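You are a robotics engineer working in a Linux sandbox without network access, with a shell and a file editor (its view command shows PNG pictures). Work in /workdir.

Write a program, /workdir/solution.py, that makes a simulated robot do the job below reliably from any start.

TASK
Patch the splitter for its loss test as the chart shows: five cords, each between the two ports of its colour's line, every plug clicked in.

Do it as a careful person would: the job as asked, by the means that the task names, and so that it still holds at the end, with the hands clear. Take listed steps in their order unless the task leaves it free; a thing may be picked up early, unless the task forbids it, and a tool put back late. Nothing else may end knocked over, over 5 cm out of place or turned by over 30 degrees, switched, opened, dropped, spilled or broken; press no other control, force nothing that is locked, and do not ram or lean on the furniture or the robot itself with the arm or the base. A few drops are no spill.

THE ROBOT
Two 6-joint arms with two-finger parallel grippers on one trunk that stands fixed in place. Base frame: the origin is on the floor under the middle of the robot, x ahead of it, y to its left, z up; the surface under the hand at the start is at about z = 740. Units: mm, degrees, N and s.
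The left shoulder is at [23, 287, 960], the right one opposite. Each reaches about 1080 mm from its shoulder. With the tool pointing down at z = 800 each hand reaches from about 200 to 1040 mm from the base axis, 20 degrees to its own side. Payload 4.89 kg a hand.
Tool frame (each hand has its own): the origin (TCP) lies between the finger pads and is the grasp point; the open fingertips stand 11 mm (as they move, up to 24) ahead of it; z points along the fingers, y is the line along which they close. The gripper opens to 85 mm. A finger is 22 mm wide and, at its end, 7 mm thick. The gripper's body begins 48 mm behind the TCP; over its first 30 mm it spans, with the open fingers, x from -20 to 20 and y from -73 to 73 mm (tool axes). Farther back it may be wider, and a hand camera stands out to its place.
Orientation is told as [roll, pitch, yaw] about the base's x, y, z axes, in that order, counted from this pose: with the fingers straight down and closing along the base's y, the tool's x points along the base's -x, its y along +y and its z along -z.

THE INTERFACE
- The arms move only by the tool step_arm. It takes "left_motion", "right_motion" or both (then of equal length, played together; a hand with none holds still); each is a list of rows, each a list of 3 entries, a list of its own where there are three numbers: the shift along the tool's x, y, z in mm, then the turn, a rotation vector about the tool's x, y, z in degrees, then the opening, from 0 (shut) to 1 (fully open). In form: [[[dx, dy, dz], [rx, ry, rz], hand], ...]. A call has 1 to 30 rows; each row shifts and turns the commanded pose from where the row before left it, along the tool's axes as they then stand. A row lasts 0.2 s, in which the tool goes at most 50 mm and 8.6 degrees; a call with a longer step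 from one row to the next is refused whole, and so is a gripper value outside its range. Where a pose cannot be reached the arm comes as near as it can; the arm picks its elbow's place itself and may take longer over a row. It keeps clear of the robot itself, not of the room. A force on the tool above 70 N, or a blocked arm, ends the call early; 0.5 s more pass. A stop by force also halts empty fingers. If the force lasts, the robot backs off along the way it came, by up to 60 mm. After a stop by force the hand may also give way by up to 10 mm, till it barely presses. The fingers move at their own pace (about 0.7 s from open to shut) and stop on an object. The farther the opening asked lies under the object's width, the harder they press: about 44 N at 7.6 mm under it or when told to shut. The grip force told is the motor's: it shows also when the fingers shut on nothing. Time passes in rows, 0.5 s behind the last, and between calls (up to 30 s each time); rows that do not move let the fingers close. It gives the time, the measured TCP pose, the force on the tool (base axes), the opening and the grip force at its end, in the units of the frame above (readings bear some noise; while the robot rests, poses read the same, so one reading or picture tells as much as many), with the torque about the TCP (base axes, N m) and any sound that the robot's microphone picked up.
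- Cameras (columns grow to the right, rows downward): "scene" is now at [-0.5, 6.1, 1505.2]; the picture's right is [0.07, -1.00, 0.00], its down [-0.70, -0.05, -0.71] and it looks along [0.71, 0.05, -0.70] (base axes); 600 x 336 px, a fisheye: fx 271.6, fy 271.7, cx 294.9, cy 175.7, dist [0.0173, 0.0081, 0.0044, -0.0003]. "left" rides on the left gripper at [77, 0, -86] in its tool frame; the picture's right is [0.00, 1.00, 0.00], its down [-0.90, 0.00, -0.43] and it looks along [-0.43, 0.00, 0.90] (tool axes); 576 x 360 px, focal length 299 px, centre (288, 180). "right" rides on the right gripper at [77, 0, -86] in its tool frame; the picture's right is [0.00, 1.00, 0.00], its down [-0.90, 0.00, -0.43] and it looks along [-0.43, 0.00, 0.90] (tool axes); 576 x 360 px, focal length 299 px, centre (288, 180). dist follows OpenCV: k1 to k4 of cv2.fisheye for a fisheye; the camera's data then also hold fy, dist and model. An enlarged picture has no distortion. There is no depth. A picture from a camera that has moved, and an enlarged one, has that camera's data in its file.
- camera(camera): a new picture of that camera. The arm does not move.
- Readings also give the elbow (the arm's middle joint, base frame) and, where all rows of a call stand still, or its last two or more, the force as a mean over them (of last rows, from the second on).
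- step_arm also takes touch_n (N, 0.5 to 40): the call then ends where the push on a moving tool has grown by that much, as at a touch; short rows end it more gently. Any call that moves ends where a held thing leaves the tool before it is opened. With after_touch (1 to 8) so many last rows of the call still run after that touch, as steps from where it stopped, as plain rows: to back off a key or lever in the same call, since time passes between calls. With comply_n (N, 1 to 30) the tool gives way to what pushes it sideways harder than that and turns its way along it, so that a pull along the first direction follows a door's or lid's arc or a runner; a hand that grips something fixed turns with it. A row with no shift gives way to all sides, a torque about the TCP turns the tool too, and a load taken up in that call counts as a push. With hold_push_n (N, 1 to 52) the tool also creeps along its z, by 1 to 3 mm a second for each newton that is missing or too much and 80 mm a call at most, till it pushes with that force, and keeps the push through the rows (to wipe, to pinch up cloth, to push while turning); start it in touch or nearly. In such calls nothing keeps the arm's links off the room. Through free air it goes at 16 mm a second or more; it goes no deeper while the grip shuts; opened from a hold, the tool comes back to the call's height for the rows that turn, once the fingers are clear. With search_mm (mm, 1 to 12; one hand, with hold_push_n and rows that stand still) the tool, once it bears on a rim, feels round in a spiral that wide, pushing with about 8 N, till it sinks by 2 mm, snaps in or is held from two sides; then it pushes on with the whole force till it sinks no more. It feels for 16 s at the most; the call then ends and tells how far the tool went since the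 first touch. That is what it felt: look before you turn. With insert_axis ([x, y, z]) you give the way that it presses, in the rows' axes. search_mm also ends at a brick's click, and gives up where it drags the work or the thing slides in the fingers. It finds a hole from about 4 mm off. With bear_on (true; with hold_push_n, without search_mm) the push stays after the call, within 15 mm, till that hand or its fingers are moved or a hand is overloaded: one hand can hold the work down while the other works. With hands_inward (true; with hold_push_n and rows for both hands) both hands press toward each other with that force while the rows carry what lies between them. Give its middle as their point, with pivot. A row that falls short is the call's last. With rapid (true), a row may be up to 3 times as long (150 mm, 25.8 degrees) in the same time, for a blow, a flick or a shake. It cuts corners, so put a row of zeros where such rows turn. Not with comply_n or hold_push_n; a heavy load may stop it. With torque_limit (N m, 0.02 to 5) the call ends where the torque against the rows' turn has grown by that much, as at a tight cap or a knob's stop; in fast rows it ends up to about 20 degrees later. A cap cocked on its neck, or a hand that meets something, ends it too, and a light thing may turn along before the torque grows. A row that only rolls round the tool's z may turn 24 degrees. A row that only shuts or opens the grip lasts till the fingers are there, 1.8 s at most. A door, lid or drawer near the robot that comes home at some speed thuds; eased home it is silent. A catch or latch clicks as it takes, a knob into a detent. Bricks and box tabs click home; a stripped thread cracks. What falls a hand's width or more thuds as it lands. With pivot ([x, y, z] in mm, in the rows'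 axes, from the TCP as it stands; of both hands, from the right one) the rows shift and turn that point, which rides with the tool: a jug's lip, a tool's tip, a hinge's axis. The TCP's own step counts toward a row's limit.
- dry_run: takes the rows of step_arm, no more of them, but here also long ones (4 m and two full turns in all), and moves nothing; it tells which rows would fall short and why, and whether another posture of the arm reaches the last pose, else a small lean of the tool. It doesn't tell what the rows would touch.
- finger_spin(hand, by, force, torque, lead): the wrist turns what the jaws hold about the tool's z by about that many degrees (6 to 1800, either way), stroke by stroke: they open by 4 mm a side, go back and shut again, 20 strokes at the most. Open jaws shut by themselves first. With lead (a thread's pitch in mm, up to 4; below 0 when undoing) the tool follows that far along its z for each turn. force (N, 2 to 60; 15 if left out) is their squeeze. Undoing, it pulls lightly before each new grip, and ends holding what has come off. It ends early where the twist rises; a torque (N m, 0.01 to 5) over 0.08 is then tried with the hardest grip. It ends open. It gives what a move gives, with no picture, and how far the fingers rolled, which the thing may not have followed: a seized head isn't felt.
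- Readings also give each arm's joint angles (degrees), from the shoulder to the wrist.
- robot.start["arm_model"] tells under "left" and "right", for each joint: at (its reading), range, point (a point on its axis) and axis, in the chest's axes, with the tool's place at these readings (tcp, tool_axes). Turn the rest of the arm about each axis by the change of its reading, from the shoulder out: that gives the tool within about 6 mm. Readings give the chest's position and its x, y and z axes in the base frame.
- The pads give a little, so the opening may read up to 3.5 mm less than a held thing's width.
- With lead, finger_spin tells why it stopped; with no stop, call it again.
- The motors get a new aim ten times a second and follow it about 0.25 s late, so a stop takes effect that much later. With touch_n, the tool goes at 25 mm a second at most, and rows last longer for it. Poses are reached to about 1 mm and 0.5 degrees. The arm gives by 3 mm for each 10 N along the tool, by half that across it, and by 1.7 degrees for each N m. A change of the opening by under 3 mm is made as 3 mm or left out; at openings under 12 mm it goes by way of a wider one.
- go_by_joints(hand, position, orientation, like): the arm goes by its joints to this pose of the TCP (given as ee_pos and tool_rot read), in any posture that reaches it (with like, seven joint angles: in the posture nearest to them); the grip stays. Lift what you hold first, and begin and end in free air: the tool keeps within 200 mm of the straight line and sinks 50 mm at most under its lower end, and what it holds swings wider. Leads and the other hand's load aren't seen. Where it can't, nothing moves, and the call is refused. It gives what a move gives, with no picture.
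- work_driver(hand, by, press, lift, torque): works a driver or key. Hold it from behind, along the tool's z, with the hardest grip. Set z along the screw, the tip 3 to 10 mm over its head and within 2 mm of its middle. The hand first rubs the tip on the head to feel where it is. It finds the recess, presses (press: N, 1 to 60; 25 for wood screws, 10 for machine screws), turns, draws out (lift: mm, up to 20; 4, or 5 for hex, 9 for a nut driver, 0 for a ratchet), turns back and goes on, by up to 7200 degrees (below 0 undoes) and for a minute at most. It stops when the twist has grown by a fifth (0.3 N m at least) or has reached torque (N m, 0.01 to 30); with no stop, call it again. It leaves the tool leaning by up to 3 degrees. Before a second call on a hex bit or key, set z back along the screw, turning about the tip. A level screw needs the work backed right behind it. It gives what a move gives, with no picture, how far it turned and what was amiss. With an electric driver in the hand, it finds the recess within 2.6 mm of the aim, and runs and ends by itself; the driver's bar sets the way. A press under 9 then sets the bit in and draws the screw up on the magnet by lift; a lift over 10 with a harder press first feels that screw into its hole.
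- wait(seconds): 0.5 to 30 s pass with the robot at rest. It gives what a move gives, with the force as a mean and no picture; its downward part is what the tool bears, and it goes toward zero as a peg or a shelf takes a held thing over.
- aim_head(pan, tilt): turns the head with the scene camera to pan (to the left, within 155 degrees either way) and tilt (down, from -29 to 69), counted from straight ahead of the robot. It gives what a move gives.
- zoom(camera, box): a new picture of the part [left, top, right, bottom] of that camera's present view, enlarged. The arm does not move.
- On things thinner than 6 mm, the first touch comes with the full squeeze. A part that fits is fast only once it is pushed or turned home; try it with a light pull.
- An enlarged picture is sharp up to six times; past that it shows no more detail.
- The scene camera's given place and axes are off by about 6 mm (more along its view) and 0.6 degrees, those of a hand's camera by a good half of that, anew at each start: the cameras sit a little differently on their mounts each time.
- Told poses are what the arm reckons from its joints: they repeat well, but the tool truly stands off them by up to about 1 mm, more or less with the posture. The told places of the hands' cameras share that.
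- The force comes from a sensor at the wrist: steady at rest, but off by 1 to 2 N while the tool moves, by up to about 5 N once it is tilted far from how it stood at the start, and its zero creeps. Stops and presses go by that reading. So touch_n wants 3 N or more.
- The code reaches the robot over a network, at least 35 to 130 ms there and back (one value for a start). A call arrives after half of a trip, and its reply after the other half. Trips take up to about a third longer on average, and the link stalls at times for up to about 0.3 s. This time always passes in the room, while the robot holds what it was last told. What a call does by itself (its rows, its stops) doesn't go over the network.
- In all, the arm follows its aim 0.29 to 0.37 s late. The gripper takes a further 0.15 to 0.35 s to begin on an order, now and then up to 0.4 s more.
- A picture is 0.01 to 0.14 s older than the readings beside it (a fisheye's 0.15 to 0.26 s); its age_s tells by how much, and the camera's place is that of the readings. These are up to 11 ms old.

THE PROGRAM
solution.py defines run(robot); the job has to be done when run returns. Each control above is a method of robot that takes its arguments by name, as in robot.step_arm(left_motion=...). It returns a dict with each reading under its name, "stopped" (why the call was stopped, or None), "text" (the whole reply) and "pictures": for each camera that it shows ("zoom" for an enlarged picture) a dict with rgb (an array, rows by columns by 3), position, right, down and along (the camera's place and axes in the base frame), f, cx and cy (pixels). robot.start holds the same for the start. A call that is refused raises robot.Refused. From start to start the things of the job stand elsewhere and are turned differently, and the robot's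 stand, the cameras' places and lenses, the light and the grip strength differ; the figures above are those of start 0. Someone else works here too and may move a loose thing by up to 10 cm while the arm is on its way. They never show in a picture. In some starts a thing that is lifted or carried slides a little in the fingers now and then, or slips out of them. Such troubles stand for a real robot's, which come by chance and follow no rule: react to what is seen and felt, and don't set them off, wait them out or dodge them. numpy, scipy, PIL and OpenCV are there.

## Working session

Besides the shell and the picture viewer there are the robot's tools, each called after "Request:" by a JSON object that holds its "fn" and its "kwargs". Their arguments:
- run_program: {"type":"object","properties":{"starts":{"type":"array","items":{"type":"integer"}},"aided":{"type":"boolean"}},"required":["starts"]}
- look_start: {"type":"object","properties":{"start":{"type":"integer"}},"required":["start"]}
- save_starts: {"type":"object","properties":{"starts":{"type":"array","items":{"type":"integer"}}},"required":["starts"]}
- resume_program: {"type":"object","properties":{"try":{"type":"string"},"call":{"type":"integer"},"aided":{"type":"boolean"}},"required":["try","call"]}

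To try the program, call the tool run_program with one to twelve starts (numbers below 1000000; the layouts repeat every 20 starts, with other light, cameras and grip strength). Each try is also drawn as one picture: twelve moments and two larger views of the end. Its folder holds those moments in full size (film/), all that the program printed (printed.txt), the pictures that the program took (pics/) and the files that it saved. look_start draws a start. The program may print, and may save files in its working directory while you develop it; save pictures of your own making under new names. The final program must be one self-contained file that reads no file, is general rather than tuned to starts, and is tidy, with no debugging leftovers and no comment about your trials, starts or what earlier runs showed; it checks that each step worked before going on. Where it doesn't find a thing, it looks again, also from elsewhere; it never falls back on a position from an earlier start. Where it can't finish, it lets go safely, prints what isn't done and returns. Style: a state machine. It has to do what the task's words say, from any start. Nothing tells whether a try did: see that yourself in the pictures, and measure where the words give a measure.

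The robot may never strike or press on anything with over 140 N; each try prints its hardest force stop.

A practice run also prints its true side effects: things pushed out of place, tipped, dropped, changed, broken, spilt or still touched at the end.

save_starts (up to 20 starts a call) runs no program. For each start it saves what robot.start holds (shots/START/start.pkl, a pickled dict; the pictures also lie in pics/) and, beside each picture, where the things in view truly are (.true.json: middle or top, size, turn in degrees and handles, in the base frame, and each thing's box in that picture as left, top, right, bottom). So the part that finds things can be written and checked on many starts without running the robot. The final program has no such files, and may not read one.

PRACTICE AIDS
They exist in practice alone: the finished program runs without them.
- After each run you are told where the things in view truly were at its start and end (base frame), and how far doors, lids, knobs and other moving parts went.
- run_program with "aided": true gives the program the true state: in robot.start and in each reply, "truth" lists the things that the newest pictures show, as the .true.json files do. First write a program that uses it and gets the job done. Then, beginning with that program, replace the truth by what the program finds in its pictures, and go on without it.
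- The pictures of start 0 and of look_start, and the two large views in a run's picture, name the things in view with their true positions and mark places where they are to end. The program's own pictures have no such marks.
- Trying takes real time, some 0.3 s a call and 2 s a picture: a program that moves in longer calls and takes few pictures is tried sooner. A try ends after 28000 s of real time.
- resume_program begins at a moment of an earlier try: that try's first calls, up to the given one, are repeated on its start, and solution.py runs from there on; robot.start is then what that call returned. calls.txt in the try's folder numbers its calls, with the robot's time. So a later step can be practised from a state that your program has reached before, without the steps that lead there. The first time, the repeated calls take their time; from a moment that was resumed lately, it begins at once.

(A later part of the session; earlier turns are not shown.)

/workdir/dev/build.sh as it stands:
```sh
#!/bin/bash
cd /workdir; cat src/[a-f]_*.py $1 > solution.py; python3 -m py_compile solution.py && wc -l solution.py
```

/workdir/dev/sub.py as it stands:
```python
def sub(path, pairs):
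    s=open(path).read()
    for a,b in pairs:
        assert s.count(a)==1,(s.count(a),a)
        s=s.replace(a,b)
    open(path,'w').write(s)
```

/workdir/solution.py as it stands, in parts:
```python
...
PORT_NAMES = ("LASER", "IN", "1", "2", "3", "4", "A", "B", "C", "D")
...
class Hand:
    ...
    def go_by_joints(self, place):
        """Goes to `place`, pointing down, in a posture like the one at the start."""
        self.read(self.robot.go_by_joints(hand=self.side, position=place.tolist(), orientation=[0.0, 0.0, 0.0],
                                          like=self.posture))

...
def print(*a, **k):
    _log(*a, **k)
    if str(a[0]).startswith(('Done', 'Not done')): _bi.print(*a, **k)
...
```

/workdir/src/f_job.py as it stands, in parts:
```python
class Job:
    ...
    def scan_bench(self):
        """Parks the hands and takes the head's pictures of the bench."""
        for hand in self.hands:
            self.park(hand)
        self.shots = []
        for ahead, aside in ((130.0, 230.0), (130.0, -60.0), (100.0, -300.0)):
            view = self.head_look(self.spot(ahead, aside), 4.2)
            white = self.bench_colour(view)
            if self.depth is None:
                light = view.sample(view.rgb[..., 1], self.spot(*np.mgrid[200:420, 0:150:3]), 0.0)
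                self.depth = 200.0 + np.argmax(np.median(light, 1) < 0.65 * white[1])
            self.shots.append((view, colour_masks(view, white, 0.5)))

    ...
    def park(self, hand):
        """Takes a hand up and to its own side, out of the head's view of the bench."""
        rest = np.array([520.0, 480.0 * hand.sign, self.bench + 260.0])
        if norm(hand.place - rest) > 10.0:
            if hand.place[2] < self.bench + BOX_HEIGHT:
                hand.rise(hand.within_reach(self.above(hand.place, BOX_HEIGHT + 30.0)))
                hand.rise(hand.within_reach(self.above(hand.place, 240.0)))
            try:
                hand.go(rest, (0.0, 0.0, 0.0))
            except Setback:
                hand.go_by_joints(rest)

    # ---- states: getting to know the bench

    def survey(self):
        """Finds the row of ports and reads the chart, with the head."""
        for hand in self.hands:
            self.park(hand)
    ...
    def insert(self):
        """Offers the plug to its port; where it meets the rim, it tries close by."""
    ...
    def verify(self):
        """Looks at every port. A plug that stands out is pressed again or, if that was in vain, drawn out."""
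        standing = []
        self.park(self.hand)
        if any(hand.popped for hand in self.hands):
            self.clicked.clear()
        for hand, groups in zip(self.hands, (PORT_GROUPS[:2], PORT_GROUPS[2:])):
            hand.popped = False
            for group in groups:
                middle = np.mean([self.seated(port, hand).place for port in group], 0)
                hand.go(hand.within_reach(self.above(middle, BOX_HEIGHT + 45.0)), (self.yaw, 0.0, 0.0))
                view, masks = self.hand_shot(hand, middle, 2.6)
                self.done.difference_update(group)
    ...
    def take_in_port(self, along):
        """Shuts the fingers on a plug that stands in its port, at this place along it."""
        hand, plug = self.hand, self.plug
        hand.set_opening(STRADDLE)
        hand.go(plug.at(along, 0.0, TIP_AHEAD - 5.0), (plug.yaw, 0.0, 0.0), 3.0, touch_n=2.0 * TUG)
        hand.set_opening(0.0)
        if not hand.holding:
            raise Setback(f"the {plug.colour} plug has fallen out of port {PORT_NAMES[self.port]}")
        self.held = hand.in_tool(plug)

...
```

Request:
{"fn": "run_program", "kwargs": {"starts": [128,130,131,132,133,134,135,136,137,138,139,151], "aided": true}}

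```text
start 128: the program ran to its end; ended at 1183 s after 524 calls; force stops 0; side effects: none; picture: runs/030_start128/film.png
truly, at the start (base frame, mm): yellow test cord middle [483.0, 101.0, 743.0]; yellow cord plug middle [595.0, 156.0, 744.0], turned -74.0 degrees; yellow cord plug middle [594.0, 105.0, 744.0], turned -75.0 degrees; blue test cord middle [492.0, -58.0, 743.0]; blue cord plug middle [604.0, -18.0, 744.0], turned -84.0 degrees; blue cord plug middle [610.0, -69.0, 744.0], turned -85.0 degrees; orange test cord middle [544.0, 328.0, 742.0]; orange cord plug middle [660.0, 336.0, 744.0], turned -99.0 degrees; orange cord plug middle [652.0, 285.0, 744.0], turned -99.0 degrees; green test cord middle [517.0, -117.0, 743.0]; green cord plug middle [626.0, -153.0, 744.0], turned -120.0 degrees; green cord plug middle [602.0, -198.0, 744.0], turned -123.0 degrees; brown test cord middle [536.0, 44.0, 743.0]; brown cord plug middle [649.0, 68.0, 744.0], turned -90.0 degrees; brown cord plug middle [650.0, 16.0, 744.0], turned -90.0 degrees; patching chart middle [946.0, 139.0, 873.0], turned -94.0 degrees
truly, at the end (base frame, mm): yellow test cord middle [575.0, 178.0, 761.0]; yellow cord plug middle [682.0, 250.0, 788.0], turned -90.0 degrees; yellow cord plug middle [682.0, 122.0, 788.0], turned -90.0 degrees; blue test cord middle [583.0, -29.0, 761.0]; blue cord plug middle [682.0, 74.0, 788.0], turned -90.0 degrees; blue cord plug middle [682.0, -132.0, 788.0], turned -90.0 degrees; orange test cord middle [591.0, -62.0, 774.0]; orange cord plug middle [682.0, -164.0, 788.0], turned -90.0 degrees; orange cord plug middle [682.0, 42.0, 788.0], turned 90.0 degrees; green test cord middle [586.0, -95.0, 761.0]; green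 cord plug middle [682.0, -196.0, 788.0], turned -90.0 degrees; brown test cord middle [587.0, -123.0, 759.0]; brown cord plug middle [682.0, -22.0, 788.0], turned -90.0 degrees; brown cord plug middle [682.0, -228.0, 788.0], turned -90.0 degrees; teal sample bobbin middle [530.0, -525.0, 758.0], turned 180.0 degrees; brown sample bobbin middle [615.0, -525.0, 758.0], turned 180.0 degrees
Done: all five cords are patched.

start 130: the program ran to its end; ended at 1090 s after 499 calls; force stops 0; side effects: none; picture: runs/030_start130/film.png
truly, at the start (base frame, mm): yellow test cord middle [509.0, 88.0, 742.0]; yellow cord plug middle [627.0, 108.0, 744.0], turned -89.0 degrees; yellow cord plug middle [623.0, 62.0, 744.0], turned -97.0 degrees; blue test cord middle [524.0, -56.0, 742.0]; blue cord plug middle [642.0, -73.0, 744.0], turned -111.0 degrees; blue cord plug middle [623.0, -122.0, 744.0], turned -111.0 degrees; orange test cord middle [562.0, 166.0, 742.0]; orange cord plug middle [657.0, 238.0, 744.0], turned -64.0 degrees; orange cord plug middle [673.0, 188.0, 744.0], turned -65.0 degrees; green test cord middle [588.0, -211.0, 742.0]; green cord plug middle [704.0, -205.0, 744.0], turned -100.0 degrees; green cord plug middle [695.0, -257.0, 744.0], turned -100.0 degrees; brown test cord middle [583.0, 25.0, 742.0]; brown cord plug middle [699.0, 22.0, 744.0], turned -105.0 degrees; brown cord plug middle [686.0, -28.0, 744.0], turned -105.0 degrees
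truly, at the end (base frame, mm): yellow test cord middle [625.0, 132.0, 760.0]; yellow cord plug middle [732.0, 200.0, 788.0], turned -90.0 degrees; yellow cord plug middle [732.0, 72.0, 788.0], turned -90.0 degrees; blue test cord middle [632.0, -83.0, 762.0]; blue cord plug middle [732.0, 24.0, 788.0], turned -90.0 degrees; blue cord plug middle [732.0, -182.0, 788.0], turned -90.0 degrees; orange test cord middle [636.0, -112.0, 762.0]; orange cord plug middle [732.0, -8.0, 788.0], turned -90.0 degrees; orange cord plug middle [732.0, -214.0, 788.0], turned -90.0 degrees; green test cord middle [636.0, -144.0, 761.0]; green cord plug middle [732.0, -246.0, 788.0], turned -90.0 degrees; brown test cord middle [636.0, -175.0, 760.0]; brown cord plug middle [732.0, -72.0, 788.0], turned -90.0 degrees; brown cord plug middle [732.0, -278.0, 788.0], turned -90.0 degrees; teal sample bobbin middle [580.0, -575.0, 758.0], turned 180.0 degrees; brown sample bobbin middle [665.0, -575.0, 758.0], turned 180.0 degrees
Done: all five cords are patched.

start 131: the program ran to its end; ended at 1111 s after 491 calls; force stops 0; side effects: none; picture: runs/030_start131/film.png
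truly, at the start (base frame, mm): yellow test cord middle [452.0, 4.0, 742.0]; yellow cord plug middle [571.0, 0.0, 744.0], turned -104.0 degrees; yellow cord plug middle [558.0, -50.0, 744.0], turned -104.0 degrees; blue test cord middle [483.0, -202.0, 742.0]; blue cord plug middle [602.0, -191.0, 744.0], turned -97.0 degrees; blue cord plug middle [595.0, -243.0, 744.0], turned -97.0 degrees; orange test cord middle [535.0, 105.0, 742.0]; orange cord plug middle [635.0, 163.0, 744.0], turned -73.0 degrees; orange cord plug middle [651.0, 114.0, 744.0], turned -73.0 degrees; green test cord middle [526.0, -304.0, 742.0]; green cord plug middle [642.0, -299.0, 744.0], turned -101.0 degrees; green cord plug middle [632.0, -351.0, 744.0], turned -101.0 degrees; brown test cord middle [498.0, -102.0, 742.0]; brown cord plug middle [612.0, -82.0, 744.0], turned -93.0 degrees; brown cord plug middle [610.0, -134.0, 744.0], turned -93.0 degrees
truly, at the end (base frame, mm): yellow test cord middle [575.0, 32.0, 760.0]; yellow cord plug middle [682.0, 100.0, 788.0], turned -90.0 degrees; yellow cord plug middle [682.0, -28.0, 788.0], turned -90.0 degrees; blue test cord middle [582.0, -182.0, 764.0]; blue cord plug middle [682.0, -76.0, 788.0], turned -90.0 degrees; blue cord plug middle [682.0, -282.0, 788.0], turned -90.0 degrees; orange test cord middle [586.0, -212.0, 762.0]; orange cord plug middle [682.0, -108.0, 788.0], turned -90.0 degrees; orange cord plug middle [682.0, -314.0, 788.0], turned -90.0 degrees; green test cord middle [586.0, -243.0, 761.0]; green cord plug middle [682.0, -140.0, 788.0], turned -90.0 degrees; green cord plug middle [682.0, -346.0, 788.0], turned -90.0 degrees; brown test cord middle [586.0, -274.0, 760.0]; brown cord plug middle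 [682.0, -172.0, 788.0], turned -90.0 degrees; brown cord plug middle [682.0, -378.0, 788.0], turned -90.0 degrees; folded blue t-shirt middle [456.0, 609.0, 788.0], turned -90.0 degrees
Done: all five cords are patched.

start 132: the program ran to its end; ended at 1187 s after 527 calls; force stops 0; side effects: none; picture: runs/030_start132/film.png
truly, at the start (base frame, mm): yellow test cord middle [614.0, 175.0, 742.0]; yellow cord plug middle [732.0, 191.0, 744.0], turned -95.0 degrees; yellow cord plug middle [726.0, 139.0, 744.0], turned -95.0 degrees; blue test cord middle [531.0, 42.0, 742.0]; blue cord plug middle [650.0, 43.0, 744.0], turned -102.0 degrees; blue cord plug middle [639.0, -8.0, 744.0], turned -102.0 degrees; orange test cord middle [620.0, 252.0, 742.0]; orange cord plug middle [714.0, 319.0, 744.0], turned -67.0 degrees; orange cord plug middle [735.0, 271.0, 744.0], turned -67.0 degrees; green test cord middle [627.0, -98.0, 742.0]; green cord plug middle [742.0, -80.0, 744.0], turned -94.0 degrees; green cord plug middle [738.0, -132.0, 744.0], turned -94.0 degrees; brown test cord middle [645.0, 99.0, 742.0]; brown cord plug middle [762.0, 86.0, 744.0], turned -111.0 degrees; brown cord plug middle [742.0, 37.0, 744.0], turned -111.0 degrees
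truly, at the end (base frame, mm): yellow test cord middle [675.0, 182.0, 760.0]; yellow cord plug middle [782.0, 250.0, 788.0], turned -90.0 degrees; yellow cord plug middle [782.0, 122.0, 788.0], turned -90.0 degrees; blue test cord middle [682.0, -32.0, 761.0]; blue cord plug middle [782.0, 74.0, 788.0], turned -90.0 degrees; blue cord plug middle [782.0, -132.0, 788.0], turned -90.0 degrees; orange test cord middle [686.0, -64.0, 763.0]; orange cord plug middle [782.0, 42.0, 788.0], turned -90.0 degrees; orange cord plug middle [782.0, -164.0, 788.0], turned -90.0 degrees; green test cord middle [686.0, -94.0, 761.0]; green cord plug middle [782.0, 10.0, 788.0], turned -90.0 degrees; green cord plug middle [782.0, -196.0, 788.0], turned -90.0 degrees; brown test cord middle [686.0, -124.0, 760.0]; brown cord plug middle [782.0, -22.0, 788.0], turned -90.0 degrees; brown cord plug middle [782.0, -228.0, 788.0], turned -90.0 degrees; teal sample bobbin middle [630.0, -525.0, 758.0], turned 180.0 degrees
Done: all five cords are patched.

start 133: the program ran to its end; ended at 1313 s after 564 calls; force stops 0; side effects: none; picture: runs/030_start133/film.png
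truly, at the start (base frame, mm): yellow test cord middle [509.0, 30.0, 743.0]; yellow cord plug middle [624.0, 52.0, 744.0], turned -92.0 degrees; yellow cord plug middle [623.0, 0.0, 744.0], turned -92.0 degrees; blue test cord middle [569.0, -152.0, 742.0]; blue cord plug middle [688.0, -146.0, 744.0], turned -100.0 degrees; blue cord plug middle [679.0, -197.0, 744.0], turned -100.0 degrees; orange test cord middle [443.0, 109.0, 740.0]; orange cord plug middle [559.0, 103.0, 744.0], turned -106.0 degrees; orange cord plug middle [545.0, 53.0, 744.0], turned -106.0 degrees; green test cord middle [489.0, -267.0, 742.0]; green cord plug middle [598.0, -226.0, 744.0], turned -82.0 degrees; green cord plug middle [605.0, -277.0, 744.0], turned -82.0 degrees; brown test cord middle [589.0, 20.0, 742.0]; brown cord plug middle [701.0, -12.0, 744.0], turned -119.0 degrees; brown cord plug middle [676.0, -57.0, 744.0], turned -119.0 degrees
truly, at the end (base frame, mm): yellow test cord middle [624.0, 84.0, 761.0]; yellow cord plug middle [732.0, 150.0, 788.0], turned -90.0 degrees; yellow cord plug middle [732.0, 22.0, 788.0], turned -90.0 degrees; blue test cord middle [632.0, -134.0, 764.0]; blue cord plug middle [732.0, -26.0, 788.0], turned -90.0 degrees; blue cord plug middle [732.0, -232.0, 788.0], turned -90.0 degrees; orange test cord middle [636.0, -169.0, 762.0]; orange cord plug middle [732.0, -58.0, 788.0], turned -90.0 degrees; orange cord plug middle [732.0, -264.0, 788.0], turned -90.0 degrees; green test cord middle [637.0, -186.0, 761.0]; green cord plug middle [732.0, -90.0, 788.0], turned -90.0 degrees; green cord plug middle [732.0, -296.0, 788.0], turned -90.0 degrees; brown test cord middle [636.0, -224.0, 760.0]; brown cord plug middle [732.0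, -122.0, 788.0], turned -90.0 degrees; brown cord plug middle [732.0, -328.0, 788.0], turned -90.0 degrees; folded blue t-shirt middle [506.0, 659.0, 788.0], turned -90.0 degrees
Done: all five cords are patched.

start 134: the program ran to its end; ended at 1361 s after 616 calls; force stops 0; side effects: none; picture: runs/030_start134/film.png
truly, at the start (base frame, mm): yellow test cord middle [657.0, 78.0, 742.0]; yellow cord plug middle [730.0, 173.0, 744.0], turned -53.0 degrees; yellow cord plug middle [763.0, 131.0, 744.0], turned -52.0 degrees; blue test cord middle [614.0, -30.0, 742.0]; blue cord plug middle [733.0, -24.0, 744.0], turned -100.0 degrees; blue cord plug middle [724.0, -75.0, 744.0], turned -100.0 degrees; orange test cord middle [635.0, 266.0, 742.0]; orange cord plug middle [743.0, 307.0, 744.0], turned -82.0 degrees; orange cord plug middle [751.0, 256.0, 744.0], turned -82.0 degrees; green test cord middle [581.0, -143.0, 742.0]; green cord plug middle [692.0, -110.0, 744.0], turned -86.0 degrees; green cord plug middle [696.0, -161.0, 744.0], turned -86.0 degrees; brown test cord middle [652.0, 64.0, 744.0]; brown cord plug middle [767.0, 92.0, 744.0], turned -90.0 degrees; brown cord plug middle [764.0, 39.0, 744.0], turned -89.0 degrees; teal sample bobbin middle [680.0, -525.0, 758.0], turned 180.0 degrees
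truly, at the end (base frame, mm): yellow test cord middle [724.0, 180.0, 762.0]; yellow cord plug middle [832.0, 122.0, 787.0], turned 90.0 degrees; yellow cord plug middle [832.0, 250.0, 788.0], turned 90.0 degrees; blue test cord middle [732.0, -33.0, 763.0]; blue cord plug middle [832.0, 74.0, 788.0], turned -90.0 degrees; blue cord plug middle [832.0, -132.0, 788.0], turned -90.0 degrees; orange test cord middle [736.0, -63.0, 762.0]; orange cord plug middle [832.0, 42.0, 788.0], turned -90.0 degrees; orange cord plug middle [832.0, -164.0, 788.0], turned -90.0 degrees; green test cord middle [736.0, -96.0, 761.0]; green cord plug middle [832.0, -196.0, 788.0], turned -90.0 degrees; brown test cord middle [736.0, -127.0, 761.0]; brown cord plug middle [832.0, -22.0, 788.0], turned -90.0 degrees; brown cord plug middle [832.0, -228.0, 788.0], turned -90.0 degrees; teal sample bobbin middle [680.0, -525.0, 758.0], turned 180.0 degrees; white sample bobbin middle [680.0, -605.0, 758.0], turned 180.0 degrees
Done: all five cords are patched.

start 135: the program ran to its end; ended at 1177 s after 525 calls; force stops 0; side effects: none; picture: runs/030_start135/film.png
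truly, at the start (base frame, mm): yellow test cord middle [640.0, 94.0, 742.0]; yellow cord plug middle [752.0, 137.0, 744.0], turned -82.0 degrees; yellow cord plug middle [759.0, 85.0, 744.0], turned -82.0 degrees; blue test cord middle [690.0, -105.0, 742.0]; blue cord plug middle [808.0, -94.0, 744.0], turned -97.0 degrees; blue cord plug middle [801.0, -146.0, 744.0], turned -97.0 degrees; orange test cord middle [673.0, 244.0, 742.0]; orange cord plug middle [786.0, 270.0, 744.0], turned -90.0 degrees; orange cord plug middle [786.0, 218.0, 744.0], turned -90.0 degrees; green test cord middle [590.0, -167.0, 742.0]; green cord plug middle [698.0, -124.0, 744.0], turned -81.0 degrees; green cord plug middle [706.0, -176.0, 744.0], turned -81.0 degrees; brown test cord middle [635.0, 2.0, 742.0]; brown cord plug middle [750.0, 19.0, 744.0], turned -94.0 degrees; brown cord plug middle [746.0, -33.0, 744.0], turned -94.0 degrees; teal sample bobbin middle [680.0, -575.0, 758.0], turned 180.0 degrees
truly, at the end (base frame, mm): yellow test cord middle [725.0, 132.0, 760.0]; yellow cord plug middle [832.0, 200.0, 788.0], turned -90.0 degrees; yellow cord plug middle [832.0, 72.0, 788.0], turned -90.0 degrees; blue test cord middle [733.0, -82.0, 761.0]; blue cord plug middle [832.0, 24.0, 788.0], turned -90.0 degrees; blue cord plug middle [832.0, -182.0, 788.0], turned -90.0 degrees; orange test cord middle [736.0, -115.0, 763.0]; orange cord plug middle [832.0, -8.0, 788.0], turned -90.0 degrees; orange cord plug middle [832.0, -214.0, 788.0], turned -90.0 degrees; green test cord middle [736.0, -143.0, 761.0]; green cord plug middle [832.0, -40.0, 788.0], turned -90.0 degrees; green cord plug middle [832.0, -246.0, 788.0], turned -90.0 degrees; brown test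 cord middle [736.0, -174.0, 760.0]; brown cord plug middle [832.0, -72.0, 788.0], turned -90.0 degrees; brown cord plug middle [832.0, -278.0, 788.0], turned -90.0 degrees; teal sample bobbin middle [680.0, -575.0, 758.0], turned 180.0 degrees
Done: all five cords are patched.

start 136: the program ran to its end; ended at 1320 s after 594 calls; force stops 0; side effects: none; picture: runs/030_start136/film.png
truly, at the start (base frame, mm): yellow test cord middle [668.0, 38.0, 742.0]; yellow cord plug middle [786.0, 47.0, 744.0], turned -98.0 degrees; yellow cord plug middle [779.0, -4.0, 744.0], turned -98.0 degrees; blue test cord middle [673.0, -135.0, 742.0]; blue cord plug middle [786.0, -130.0, 744.0], turned -103.0 degrees; blue cord plug middle [787.0, -183.0, 744.0], turned -102.0 degrees; orange test cord middle [605.0, 184.0, 742.0]; orange cord plug middle [721.0, 180.0, 744.0], turned -105.0 degrees; orange cord plug middle [708.0, 130.0, 744.0], turned -105.0 degrees; green test cord middle [551.0, -162.0, 741.0]; green cord plug middle [667.0, -170.0, 744.0], turned -103.0 degrees; green cord plug middle [654.0, -215.0, 744.0], turned -105.0 degrees; brown test cord middle [607.0, -79.0, 743.0]; brown cord plug middle [722.0, -52.0, 744.0], turned -90.0 degrees; brown cord plug middle [720.0, -103.0, 744.0], turned -90.0 degrees; teal sample bobbin middle [680.0, -625.0, 758.0], turned 180.0 degrees
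truly, at the end (base frame, mm): yellow test cord middle [724.0, 82.0, 761.0]; yellow cord plug middle [832.0, 150.0, 788.0], turned -90.0 degrees; yellow cord plug middle [832.0, 22.0, 788.0], turned -90.0 degrees; blue test cord middle [732.0, -133.0, 763.0]; blue cord plug middle [832.0, -26.0, 788.0], turned -90.0 degrees; blue cord plug middle [832.0, -232.0, 788.0], turned -90.0 degrees; orange test cord middle [736.0, -163.0, 762.0]; orange cord plug middle [832.0, -58.0, 788.0], turned -90.0 degrees; orange cord plug middle [832.0, -264.0, 788.0], turned -90.0 degrees; green test cord middle [736.0, -192.0, 761.0]; green cord plug middle [832.0, -296.0, 788.0], turned -90.0 degrees; brown test cord middle [736.0, -224.0, 760.0]; brown cord plug middle [832.0, -122.0, 788.0], turned -90.0 degrees; brown cord plug middle [832.0, -328.0, 788.0], turned -90.0 degrees; folded blue t-shirt middle [606.0, 659.0, 788.0], turned -90.0 degrees; folded blue t-shirt middle [612.0, 660.0, 769.0], turned -89.0 degrees
Done: all five cords are patched.

start 137: the program ran to its end; ended at 1127 s after 476 calls; force stops 0; side effects: none; picture: runs/030_start137/film.png
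truly, at the start (base frame, mm): yellow test cord middle [469.0, 84.0, 742.0]; yellow cord plug middle [575.0, 138.0, 744.0], turned -75.0 degrees; yellow cord plug middle [588.0, 88.0, 744.0], turned -75.0 degrees; blue test cord middle [497.0, -126.0, 742.0]; blue cord plug middle [612.0, -97.0, 744.0], turned -88.0 degrees; blue cord plug middle [613.0, -149.0, 744.0], turned -88.0 degrees; orange test cord middle [478.0, 207.0, 742.0]; orange cord plug middle [591.0, 235.0, 744.0], turned -89.0 degrees; orange cord plug middle [592.0, 183.0, 744.0], turned -89.0 degrees; green test cord middle [481.0, -305.0, 742.0]; green cord plug middle [590.0, -264.0, 744.0], turned -56.0 degrees; brown test cord middle [500.0, -35.0, 742.0]; brown cord plug middle [607.0, 8.0, 744.0], turned -81.0 degrees; brown cord plug middle [616.0, -43.0, 744.0], turned -81.0 degrees; red sample bobbin middle [700.0, -575.0, 758.0], turned 180.0 degrees; brown sample bobbin middle [615.0, -575.0, 758.0], turned 180.0 degrees
truly, at the end (base frame, mm): yellow test cord middle [575.0, 132.0, 760.0]; yellow cord plug middle [682.0, 200.0, 788.0], turned -90.0 degrees; yellow cord plug middle [682.0, 72.0, 788.0], turned -90.0 degrees; blue test cord middle [582.0, -84.0, 761.0]; blue cord plug middle [682.0, 24.0, 788.0], turned -90.0 degrees; blue cord plug middle [682.0, -182.0, 788.0], turned -90.0 degrees; orange test cord middle [586.0, -119.0, 762.0]; orange cord plug middle [682.0, -8.0, 788.0], turned -90.0 degrees; orange cord plug middle [682.0, -214.0, 788.0], turned -90.0 degrees; green test cord middle [587.0, -137.0, 761.0]; green cord plug middle [682.0, -246.0, 788.0], turned -90.0 degrees; brown test cord middle [586.0, -174.0, 760.0]; brown cord plug middle [682.0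, -72.0, 788.0], turned -90.0 degrees; brown cord plug middle [682.0, -278.0, 788.0], turned -90.0 degrees; teal sample bobbin middle [530.0, -575.0, 758.0], turned 180.0 degrees; brown sample bobbin middle [615.0, -575.0, 758.0], turned 180.0 degrees
Done: all five cords are patched.

start 138: the program ran to its end; ended at 1196 s after 525 calls; force stops 0; side effects: none; picture: runs/030_start138/film.png
truly, at the start (base frame, mm): yellow test cord middle [589.0, 78.0, 742.0]; yellow cord plug middle [708.0, 69.0, 744.0], turned -107.0 degrees; yellow cord plug middle [692.0, 19.0, 744.0], turned -107.0 degrees; blue test cord middle [535.0, -54.0, 742.0]; blue cord plug middle [654.0, -66.0, 744.0], turned -108.0 degrees; blue cord plug middle [637.0, -116.0, 744.0], turned -108.0 degrees; orange test cord middle [643.0, 189.0, 742.0]; orange cord plug middle [746.0, 243.0, 744.0], turned -75.0 degrees; orange cord plug middle [759.0, 193.0, 744.0], turned -75.0 degrees; green test cord middle [599.0, -318.0, 742.0]; green cord plug middle [682.0, -237.0, 744.0], turned -58.0 degrees; green cord plug middle [709.0, -281.0, 744.0], turned -58.0 degrees; brown test cord middle [627.0, -47.0, 742.0]; brown cord plug middle [740.0, -26.0, 744.0], turned -92.0 degrees; brown cord plug middle [738.0, -78.0, 744.0], turned -92.0 degrees
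truly, at the end (base frame, mm): yellow test cord middle [675.0, 82.0, 760.0]; yellow cord plug middle [782.0, 150.0, 788.0], turned -90.0 degrees; yellow cord plug middle [782.0, 22.0, 788.0], turned -90.0 degrees; blue test cord middle [683.0, -125.0, 762.0]; blue cord plug middle [782.0, -26.0, 788.0], turned -90.0 degrees; blue cord plug middle [782.0, -232.0, 788.0], turned -90.0 degrees; orange test cord middle [686.0, -171.0, 763.0]; orange cord plug middle [782.0, -58.0, 788.0], turned -90.0 degrees; orange cord plug middle [782.0, -264.0, 788.0], turned -90.0 degrees; green test cord middle [688.0, -187.0, 759.0]; green cord plug middle [782.0, -90.0, 788.0], turned -90.0 degrees; green cord plug middle [782.0, -296.0, 788.0], turned -90.0 degrees; brown test cord middle [686.0, -225.0, 759.0]; brown cord plug middle [782.0, -122.0, 788.0], turned -90.0 degrees; brown cord plug middle [782.0, -328.0, 788.0], turned -90.0 degrees; folded blue t-shirt middle [556.0, 659.0, 788.0], turned -90.0 degrees
Done: all five cords are patched.

start 139: the program ran to its end; ended at 1223 s after 526 calls; force stops 0; side effects: none; picture: runs/030_start139/film.png
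truly, at the start (base frame, mm): yellow test cord middle [485.0, 22.0, 743.0]; yellow cord plug middle [611.0, 45.0, 744.0], turned -88.0 degrees; yellow cord plug middle [591.0, -4.0, 744.0], turned -92.0 degrees; blue test cord middle [523.0, -139.0, 742.0]; blue cord plug middle [642.0, -135.0, 744.0], turned -101.0 degrees; blue cord plug middle [632.0, -186.0, 744.0], turned -101.0 degrees; orange test cord middle [470.0, 197.0, 742.0]; orange cord plug middle [586.0, 188.0, 744.0], turned -107.0 degrees; orange cord plug middle [570.0, 138.0, 744.0], turned -107.0 degrees; green test cord middle [541.0, -373.0, 742.0]; green cord plug middle [634.0, -303.0, 744.0], turned -66.0 degrees; green cord plug middle [655.0, -350.0, 744.0], turned -66.0 degrees; brown test cord middle [511.0, -45.0, 743.0]; brown cord plug middle [625.0, -41.0, 744.0], turned -99.0 degrees; brown cord plug middle [619.0, -93.0, 744.0], turned -99.0 degrees; brown sample bobbin middle [615.0, -625.0, 758.0], turned -180.0 degrees
truly, at the end (base frame, mm): yellow test cord middle [575.0, 81.0, 760.0]; yellow cord plug middle [682.0, 150.0, 788.0], turned -90.0 degrees; yellow cord plug middle [682.0, 22.0, 788.0], turned -90.0 degrees; blue test cord middle [582.0, -132.0, 762.0]; blue cord plug middle [682.0, -232.0, 788.0], turned -90.0 degrees; orange test cord middle [586.0, -162.0, 762.0]; orange cord plug middle [682.0, -58.0, 788.0], turned -90.0 degrees; orange cord plug middle [682.0, -264.0, 788.0], turned -90.0 degrees; green test cord middle [586.0, -194.0, 761.0]; green cord plug middle [682.0, -296.0, 788.0], turned -90.0 degrees; brown test cord middle [586.0, -224.0, 760.0]; brown cord plug middle [682.0, -122.0, 788.0], turned -90.0 degrees; brown cord plug middle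 [682.0, -328.0, 788.0], turned -90.0 degrees; teal sample bobbin middle [530.0, -625.0, 758.0], turned -180.0 degrees; folded blue t-shirt middle [456.0, 659.0, 788.0], turned -90.0 degrees; folded blue t-shirt middle [462.0, 660.0, 769.0], turned -89.0 degrees
Done: all five cords are patched.

start 151: the program ran to its end; ended at 1083 s after 494 calls; force stops 0; side effects: none; picture: runs/030_start151/film.png
truly, at the start (base frame, mm): yellow test cord middle [452.0, 4.0, 742.0]; yellow cord plug middle [571.0, 0.0, 744.0], turned -104.0 degrees; yellow cord plug middle [558.0, -50.0, 744.0], turned -104.0 degrees; blue test cord middle [483.0, -203.0, 742.0]; blue cord plug middle [602.0, -192.0, 744.0], turned -97.0 degrees; blue cord plug middle [595.0, -243.0, 744.0], turned -97.0 degrees; orange test cord middle [535.0, 104.0, 742.0]; orange cord plug middle [635.0, 163.0, 744.0], turned -73.0 degrees; orange cord plug middle [651.0, 113.0, 744.0], turned -73.0 degrees; green test cord middle [526.0, -304.0, 742.0]; green cord plug middle [642.0, -300.0, 744.0], turned -101.0 degrees; green cord plug middle [632.0, -351.0, 744.0], turned -101.0 degrees; brown test cord middle [498.0, -102.0, 742.0]; brown cord plug middle [612.0, -82.0, 744.0], turned -93.0 degrees; brown cord plug middle [610.0, -134.0, 744.0], turned -93.0 degrees; brown sample bobbin middle [615.0, -675.0, 758.0], turned 180.0 degrees
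truly, at the end (base frame, mm): yellow test cord middle [575.0, 32.0, 760.0]; yellow cord plug middle [682.0, 100.0, 788.0], turned -90.0 degrees; yellow cord plug middle [682.0, -28.0, 788.0], turned -90.0 degrees; blue test cord middle [582.0, -183.0, 763.0]; blue cord plug middle [682.0, -76.0, 788.0], turned -90.0 degrees; blue cord plug middle [682.0, -282.0, 788.0], turned -90.0 degrees; orange test cord middle [586.0, -212.0, 762.0]; orange cord plug middle [682.0, -108.0, 788.0], turned -90.0 degrees; orange cord plug middle [682.0, -314.0, 788.0], turned -90.0 degrees; green test cord middle [586.0, -243.0, 760.0]; green cord plug middle [682.0, -140.0, 788.0], turned -90.0 degrees; green cord plug middle [682.0, -346.0, 788.0], turned -90.0 degrees; brown test cord middle [586.0, -275.0, 760.0]; brown cord plug middle [682.0, -172.0, 788.0], turned -90.0 degrees; brown cord plug middle [682.0, -378.0, 788.0], turned -90.0 degrees; folded blue t-shirt middle [456.0, 609.0, 788.0], turned -90.0 degrees
Done: all five cords are patched.
```

```bash
cd /workdir; cp dev/final_v1.py solution.py; grep "press .* False\|PRESS\|DRAW\|Setback\|  ! \|SEARCH" runs/030_*/log.txt | cut -c10-190; echo; grep -h "^ out" runs/030_*/log.txt | sed 's/ out [a-z]*//g' | cut -c1-100; echo; grep -h "press .* True" runs/030_*/log.txt | python -c "
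import sys,re,numpy as np
pk=[];dep=[]
for l in sys.stdin:
    t=re.findall(r'(-?\d+\.\d)/(-?\d+)(\*?)',l)
    i=[k for k,x in enumerate(t) if x[2]][0]
    pk.append(max(int(x[1]) for x in t[:i+1])); dep.append(float(t[-1][0]))
print(len(pk),np.percentile(pk,[0,50,90,100]),np.percentile(dep,[0,5,50,95,100]))"
```

```text
start133/log.txt:Setback: the brown plug has moved in the fingers
start134/log.txt:  press 465 False 1.6/1 1.6/6 1.6/13 1.6/19 1.5/3 off [-0.1, 0.6] F [-4.0, -1.0, 0.0]
start134/log.txt:  press 474 False 1.6/2 1.6/7 1.6/14 1.7/20 1.6/4 off [0.2, 2.4] F [-4.0, -2.0, -0.0]
start135/log.txt:  press 378 False -0.5/1 -0.5/6 -0.5/12 -0.6/19 -0.6/3 off [-0.3, -0.9] F [-4.0, 0.0, 0.0]
start136/log.txt:  press 441 False -1.2/0 -0.3/4 0.9/8 1.8/12 2.7/16 3.2/19 3.6/22 5.1/24 6.2/26 7.1/30 7.9/32 9.3/35 10.6/38 12.3/39 12.4/4 off [0.2, -1.5] F [-4.0, 2.0, -2.0]
start136/log.txt: out blu 3.1;  PRESS AGAIN 442
start136/log.txt:  press 455 False 3.6/0 3.6/6 3.6/12 3.7/19 4.5/22 4.9/27 4.9/30 5.2/37 5.4/43 5.4/5 off [0.6, 0.3] F [-5.0, 5.0, 1.0]
start136/log.txt: out yel -0.4; out yel -0.3; out blu -2.0; out ora -0.1; out gre -0.2; out bro -0.1; out blu 2.6; out ora -0.2; out gre -0.3; out bro 0.0;  DRAW OUT 476
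start136/log.txt:Setback: the blue plug was stuck in port A

 -0.2; -0.2; -0.3; -0.5; -0.5; -0.5; -0.5; -0.5; -0.4; 0.1;Done: all five cords are patched.
 -0.2; -0.2; 0.0; -0.3; -0.2; -0.2; -0.5; 0.6; -0.4; 0.2;Done: all five cords are patched.
 -0.4; -0.3; -0.5; -0.3; -0.3; -0.2; -0.1; -0.0; 0.1; 0.2;Done: all five cords are patched.
 -0.2; -0.1; -0.2; 0.0; 0.1; 0.3; -0.6; 0.5; -0.6; -0.0;Done: all five cords are patched.
 -0.2; -0.8; -1.0; -0.4; 0.0; -0.2; -0.6; 0.6; -0.0; 0.0;Done: all five cords are patched.
 -0.1; 0.5; -0.2; -0.2; -0.2; -0.1; -0.3; 0.6; -0.2; -0.1;Done: all five cords are patched.
 -0.3; -0.1; -0.2; -0.2; -0.1; -0.0; -0.5; 0.5; -0.1; 0.6;Done: all five cords are patched.
 3.1;  PRESS AGAIN 442
 -0.4; -0.3; -2.0; -0.1; -0.2; -0.1; 2.6; -0.2; -0.3; 0.0;  DRAW OUT 476
 0.0; -0.1; -1.6; -0.4; -0.5; -0.5; -2.7; -0.3; -0.2; 0.2;--- call 501 t 1135.8
 -0.4; -0.3; -0.3; -0.4; -0.4; -0.5; 0.0; -0.3; -0.2; 0.3;Done: all five cords are patched.
 0.9; -0.3; -0.3; -0.2; -0.2; -0.3; -0.6; 0.3; -0.5; 0.1;Done: all five cords are patched.
 -0.9; -0.3; -0.4; -0.1; -0.1; -0.0; -0.4; 0.4; -0.3; -0.3;Done: all five cords are patched.
 -0.1; -0.5; -0.5; -0.2; -0.2; -0.0; -0.1; 0.8; -0.4; -0.2;Done: all five cords are patched.
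 -0.3; -0.4; -0.5; -0.3; -0.3; -0.2; -0.3; 0.8; -0.2; 0.2;Done: all five cords are patched.

120 [ 7. 15. 20. 23.] [ 7.7    8.3    9.2    9.705 10.7  ]
```

```bash
cd /workdir && python - <<'E'
import sys; sys.path.insert(0,'dev')
from sub import sub
sub('src/f_job.py',[
("""f"the {plug.colour} plug has fallen out of port {PORT_NAMES[self.port]}")""",
 """f"the fingers did not get hold of the {plug.colour} plug in port {PORT_NAMES[self.port]}")"""),
("""        standing = []
        self.park(self.hand)
""","""        standing = []
        self.park_both()
"""),
("""        for hand in self.hands:
            self.park(hand)
        self.shots = []
""","""        self.park_both()
        self.shots = []
"""),
("""        for hand in self.hands:
            self.park(hand)
        self.ports, self.head_mount = None, np.zeros(6)
""","""        self.park_both()
        self.ports, self.head_mount = None, np.zeros(6)
"""),
("""                hand.go_by_joints(rest)

""","""                hand.go_by_joints(rest)

    def park_both(self):
        for hand in self.hands:
            self.park(hand)

"""),
])
E
dev/build.sh && awk 'length>120{print FILENAME": "FNR": "length}' solution.py; grep -n "truth\|pickle\|open(\|_RESUME" solution.py; diff dev/final_v1.py solution.py; cp solution.py dev/final_v2.py; md5sum solution.py
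```

```text
1626 solution.py
1013,1014c1013
<         for hand in self.hands:
<             self.park(hand)
---
>         self.park_both()
1065a1065,1068
>     def park_both(self):
>         for hand in self.hands:
>             self.park(hand)
> 
1070,1071c1073
<         for hand in self.hands:
<             self.park(hand)
---
>         self.park_both()
1544c1546
<         self.park(self.hand)
---
>         self.park_both()
1582c1584
<             raise Setback(f"the {plug.colour} plug has fallen out of port {PORT_NAMES[self.port]}")
---
>             raise Setback(f"the fingers did not get hold of the {plug.colour} plug in port {PORT_NAMES[self.port]}")
11dfdc4b1fd8c7d769e26e1f9acfa411  solution.py
```

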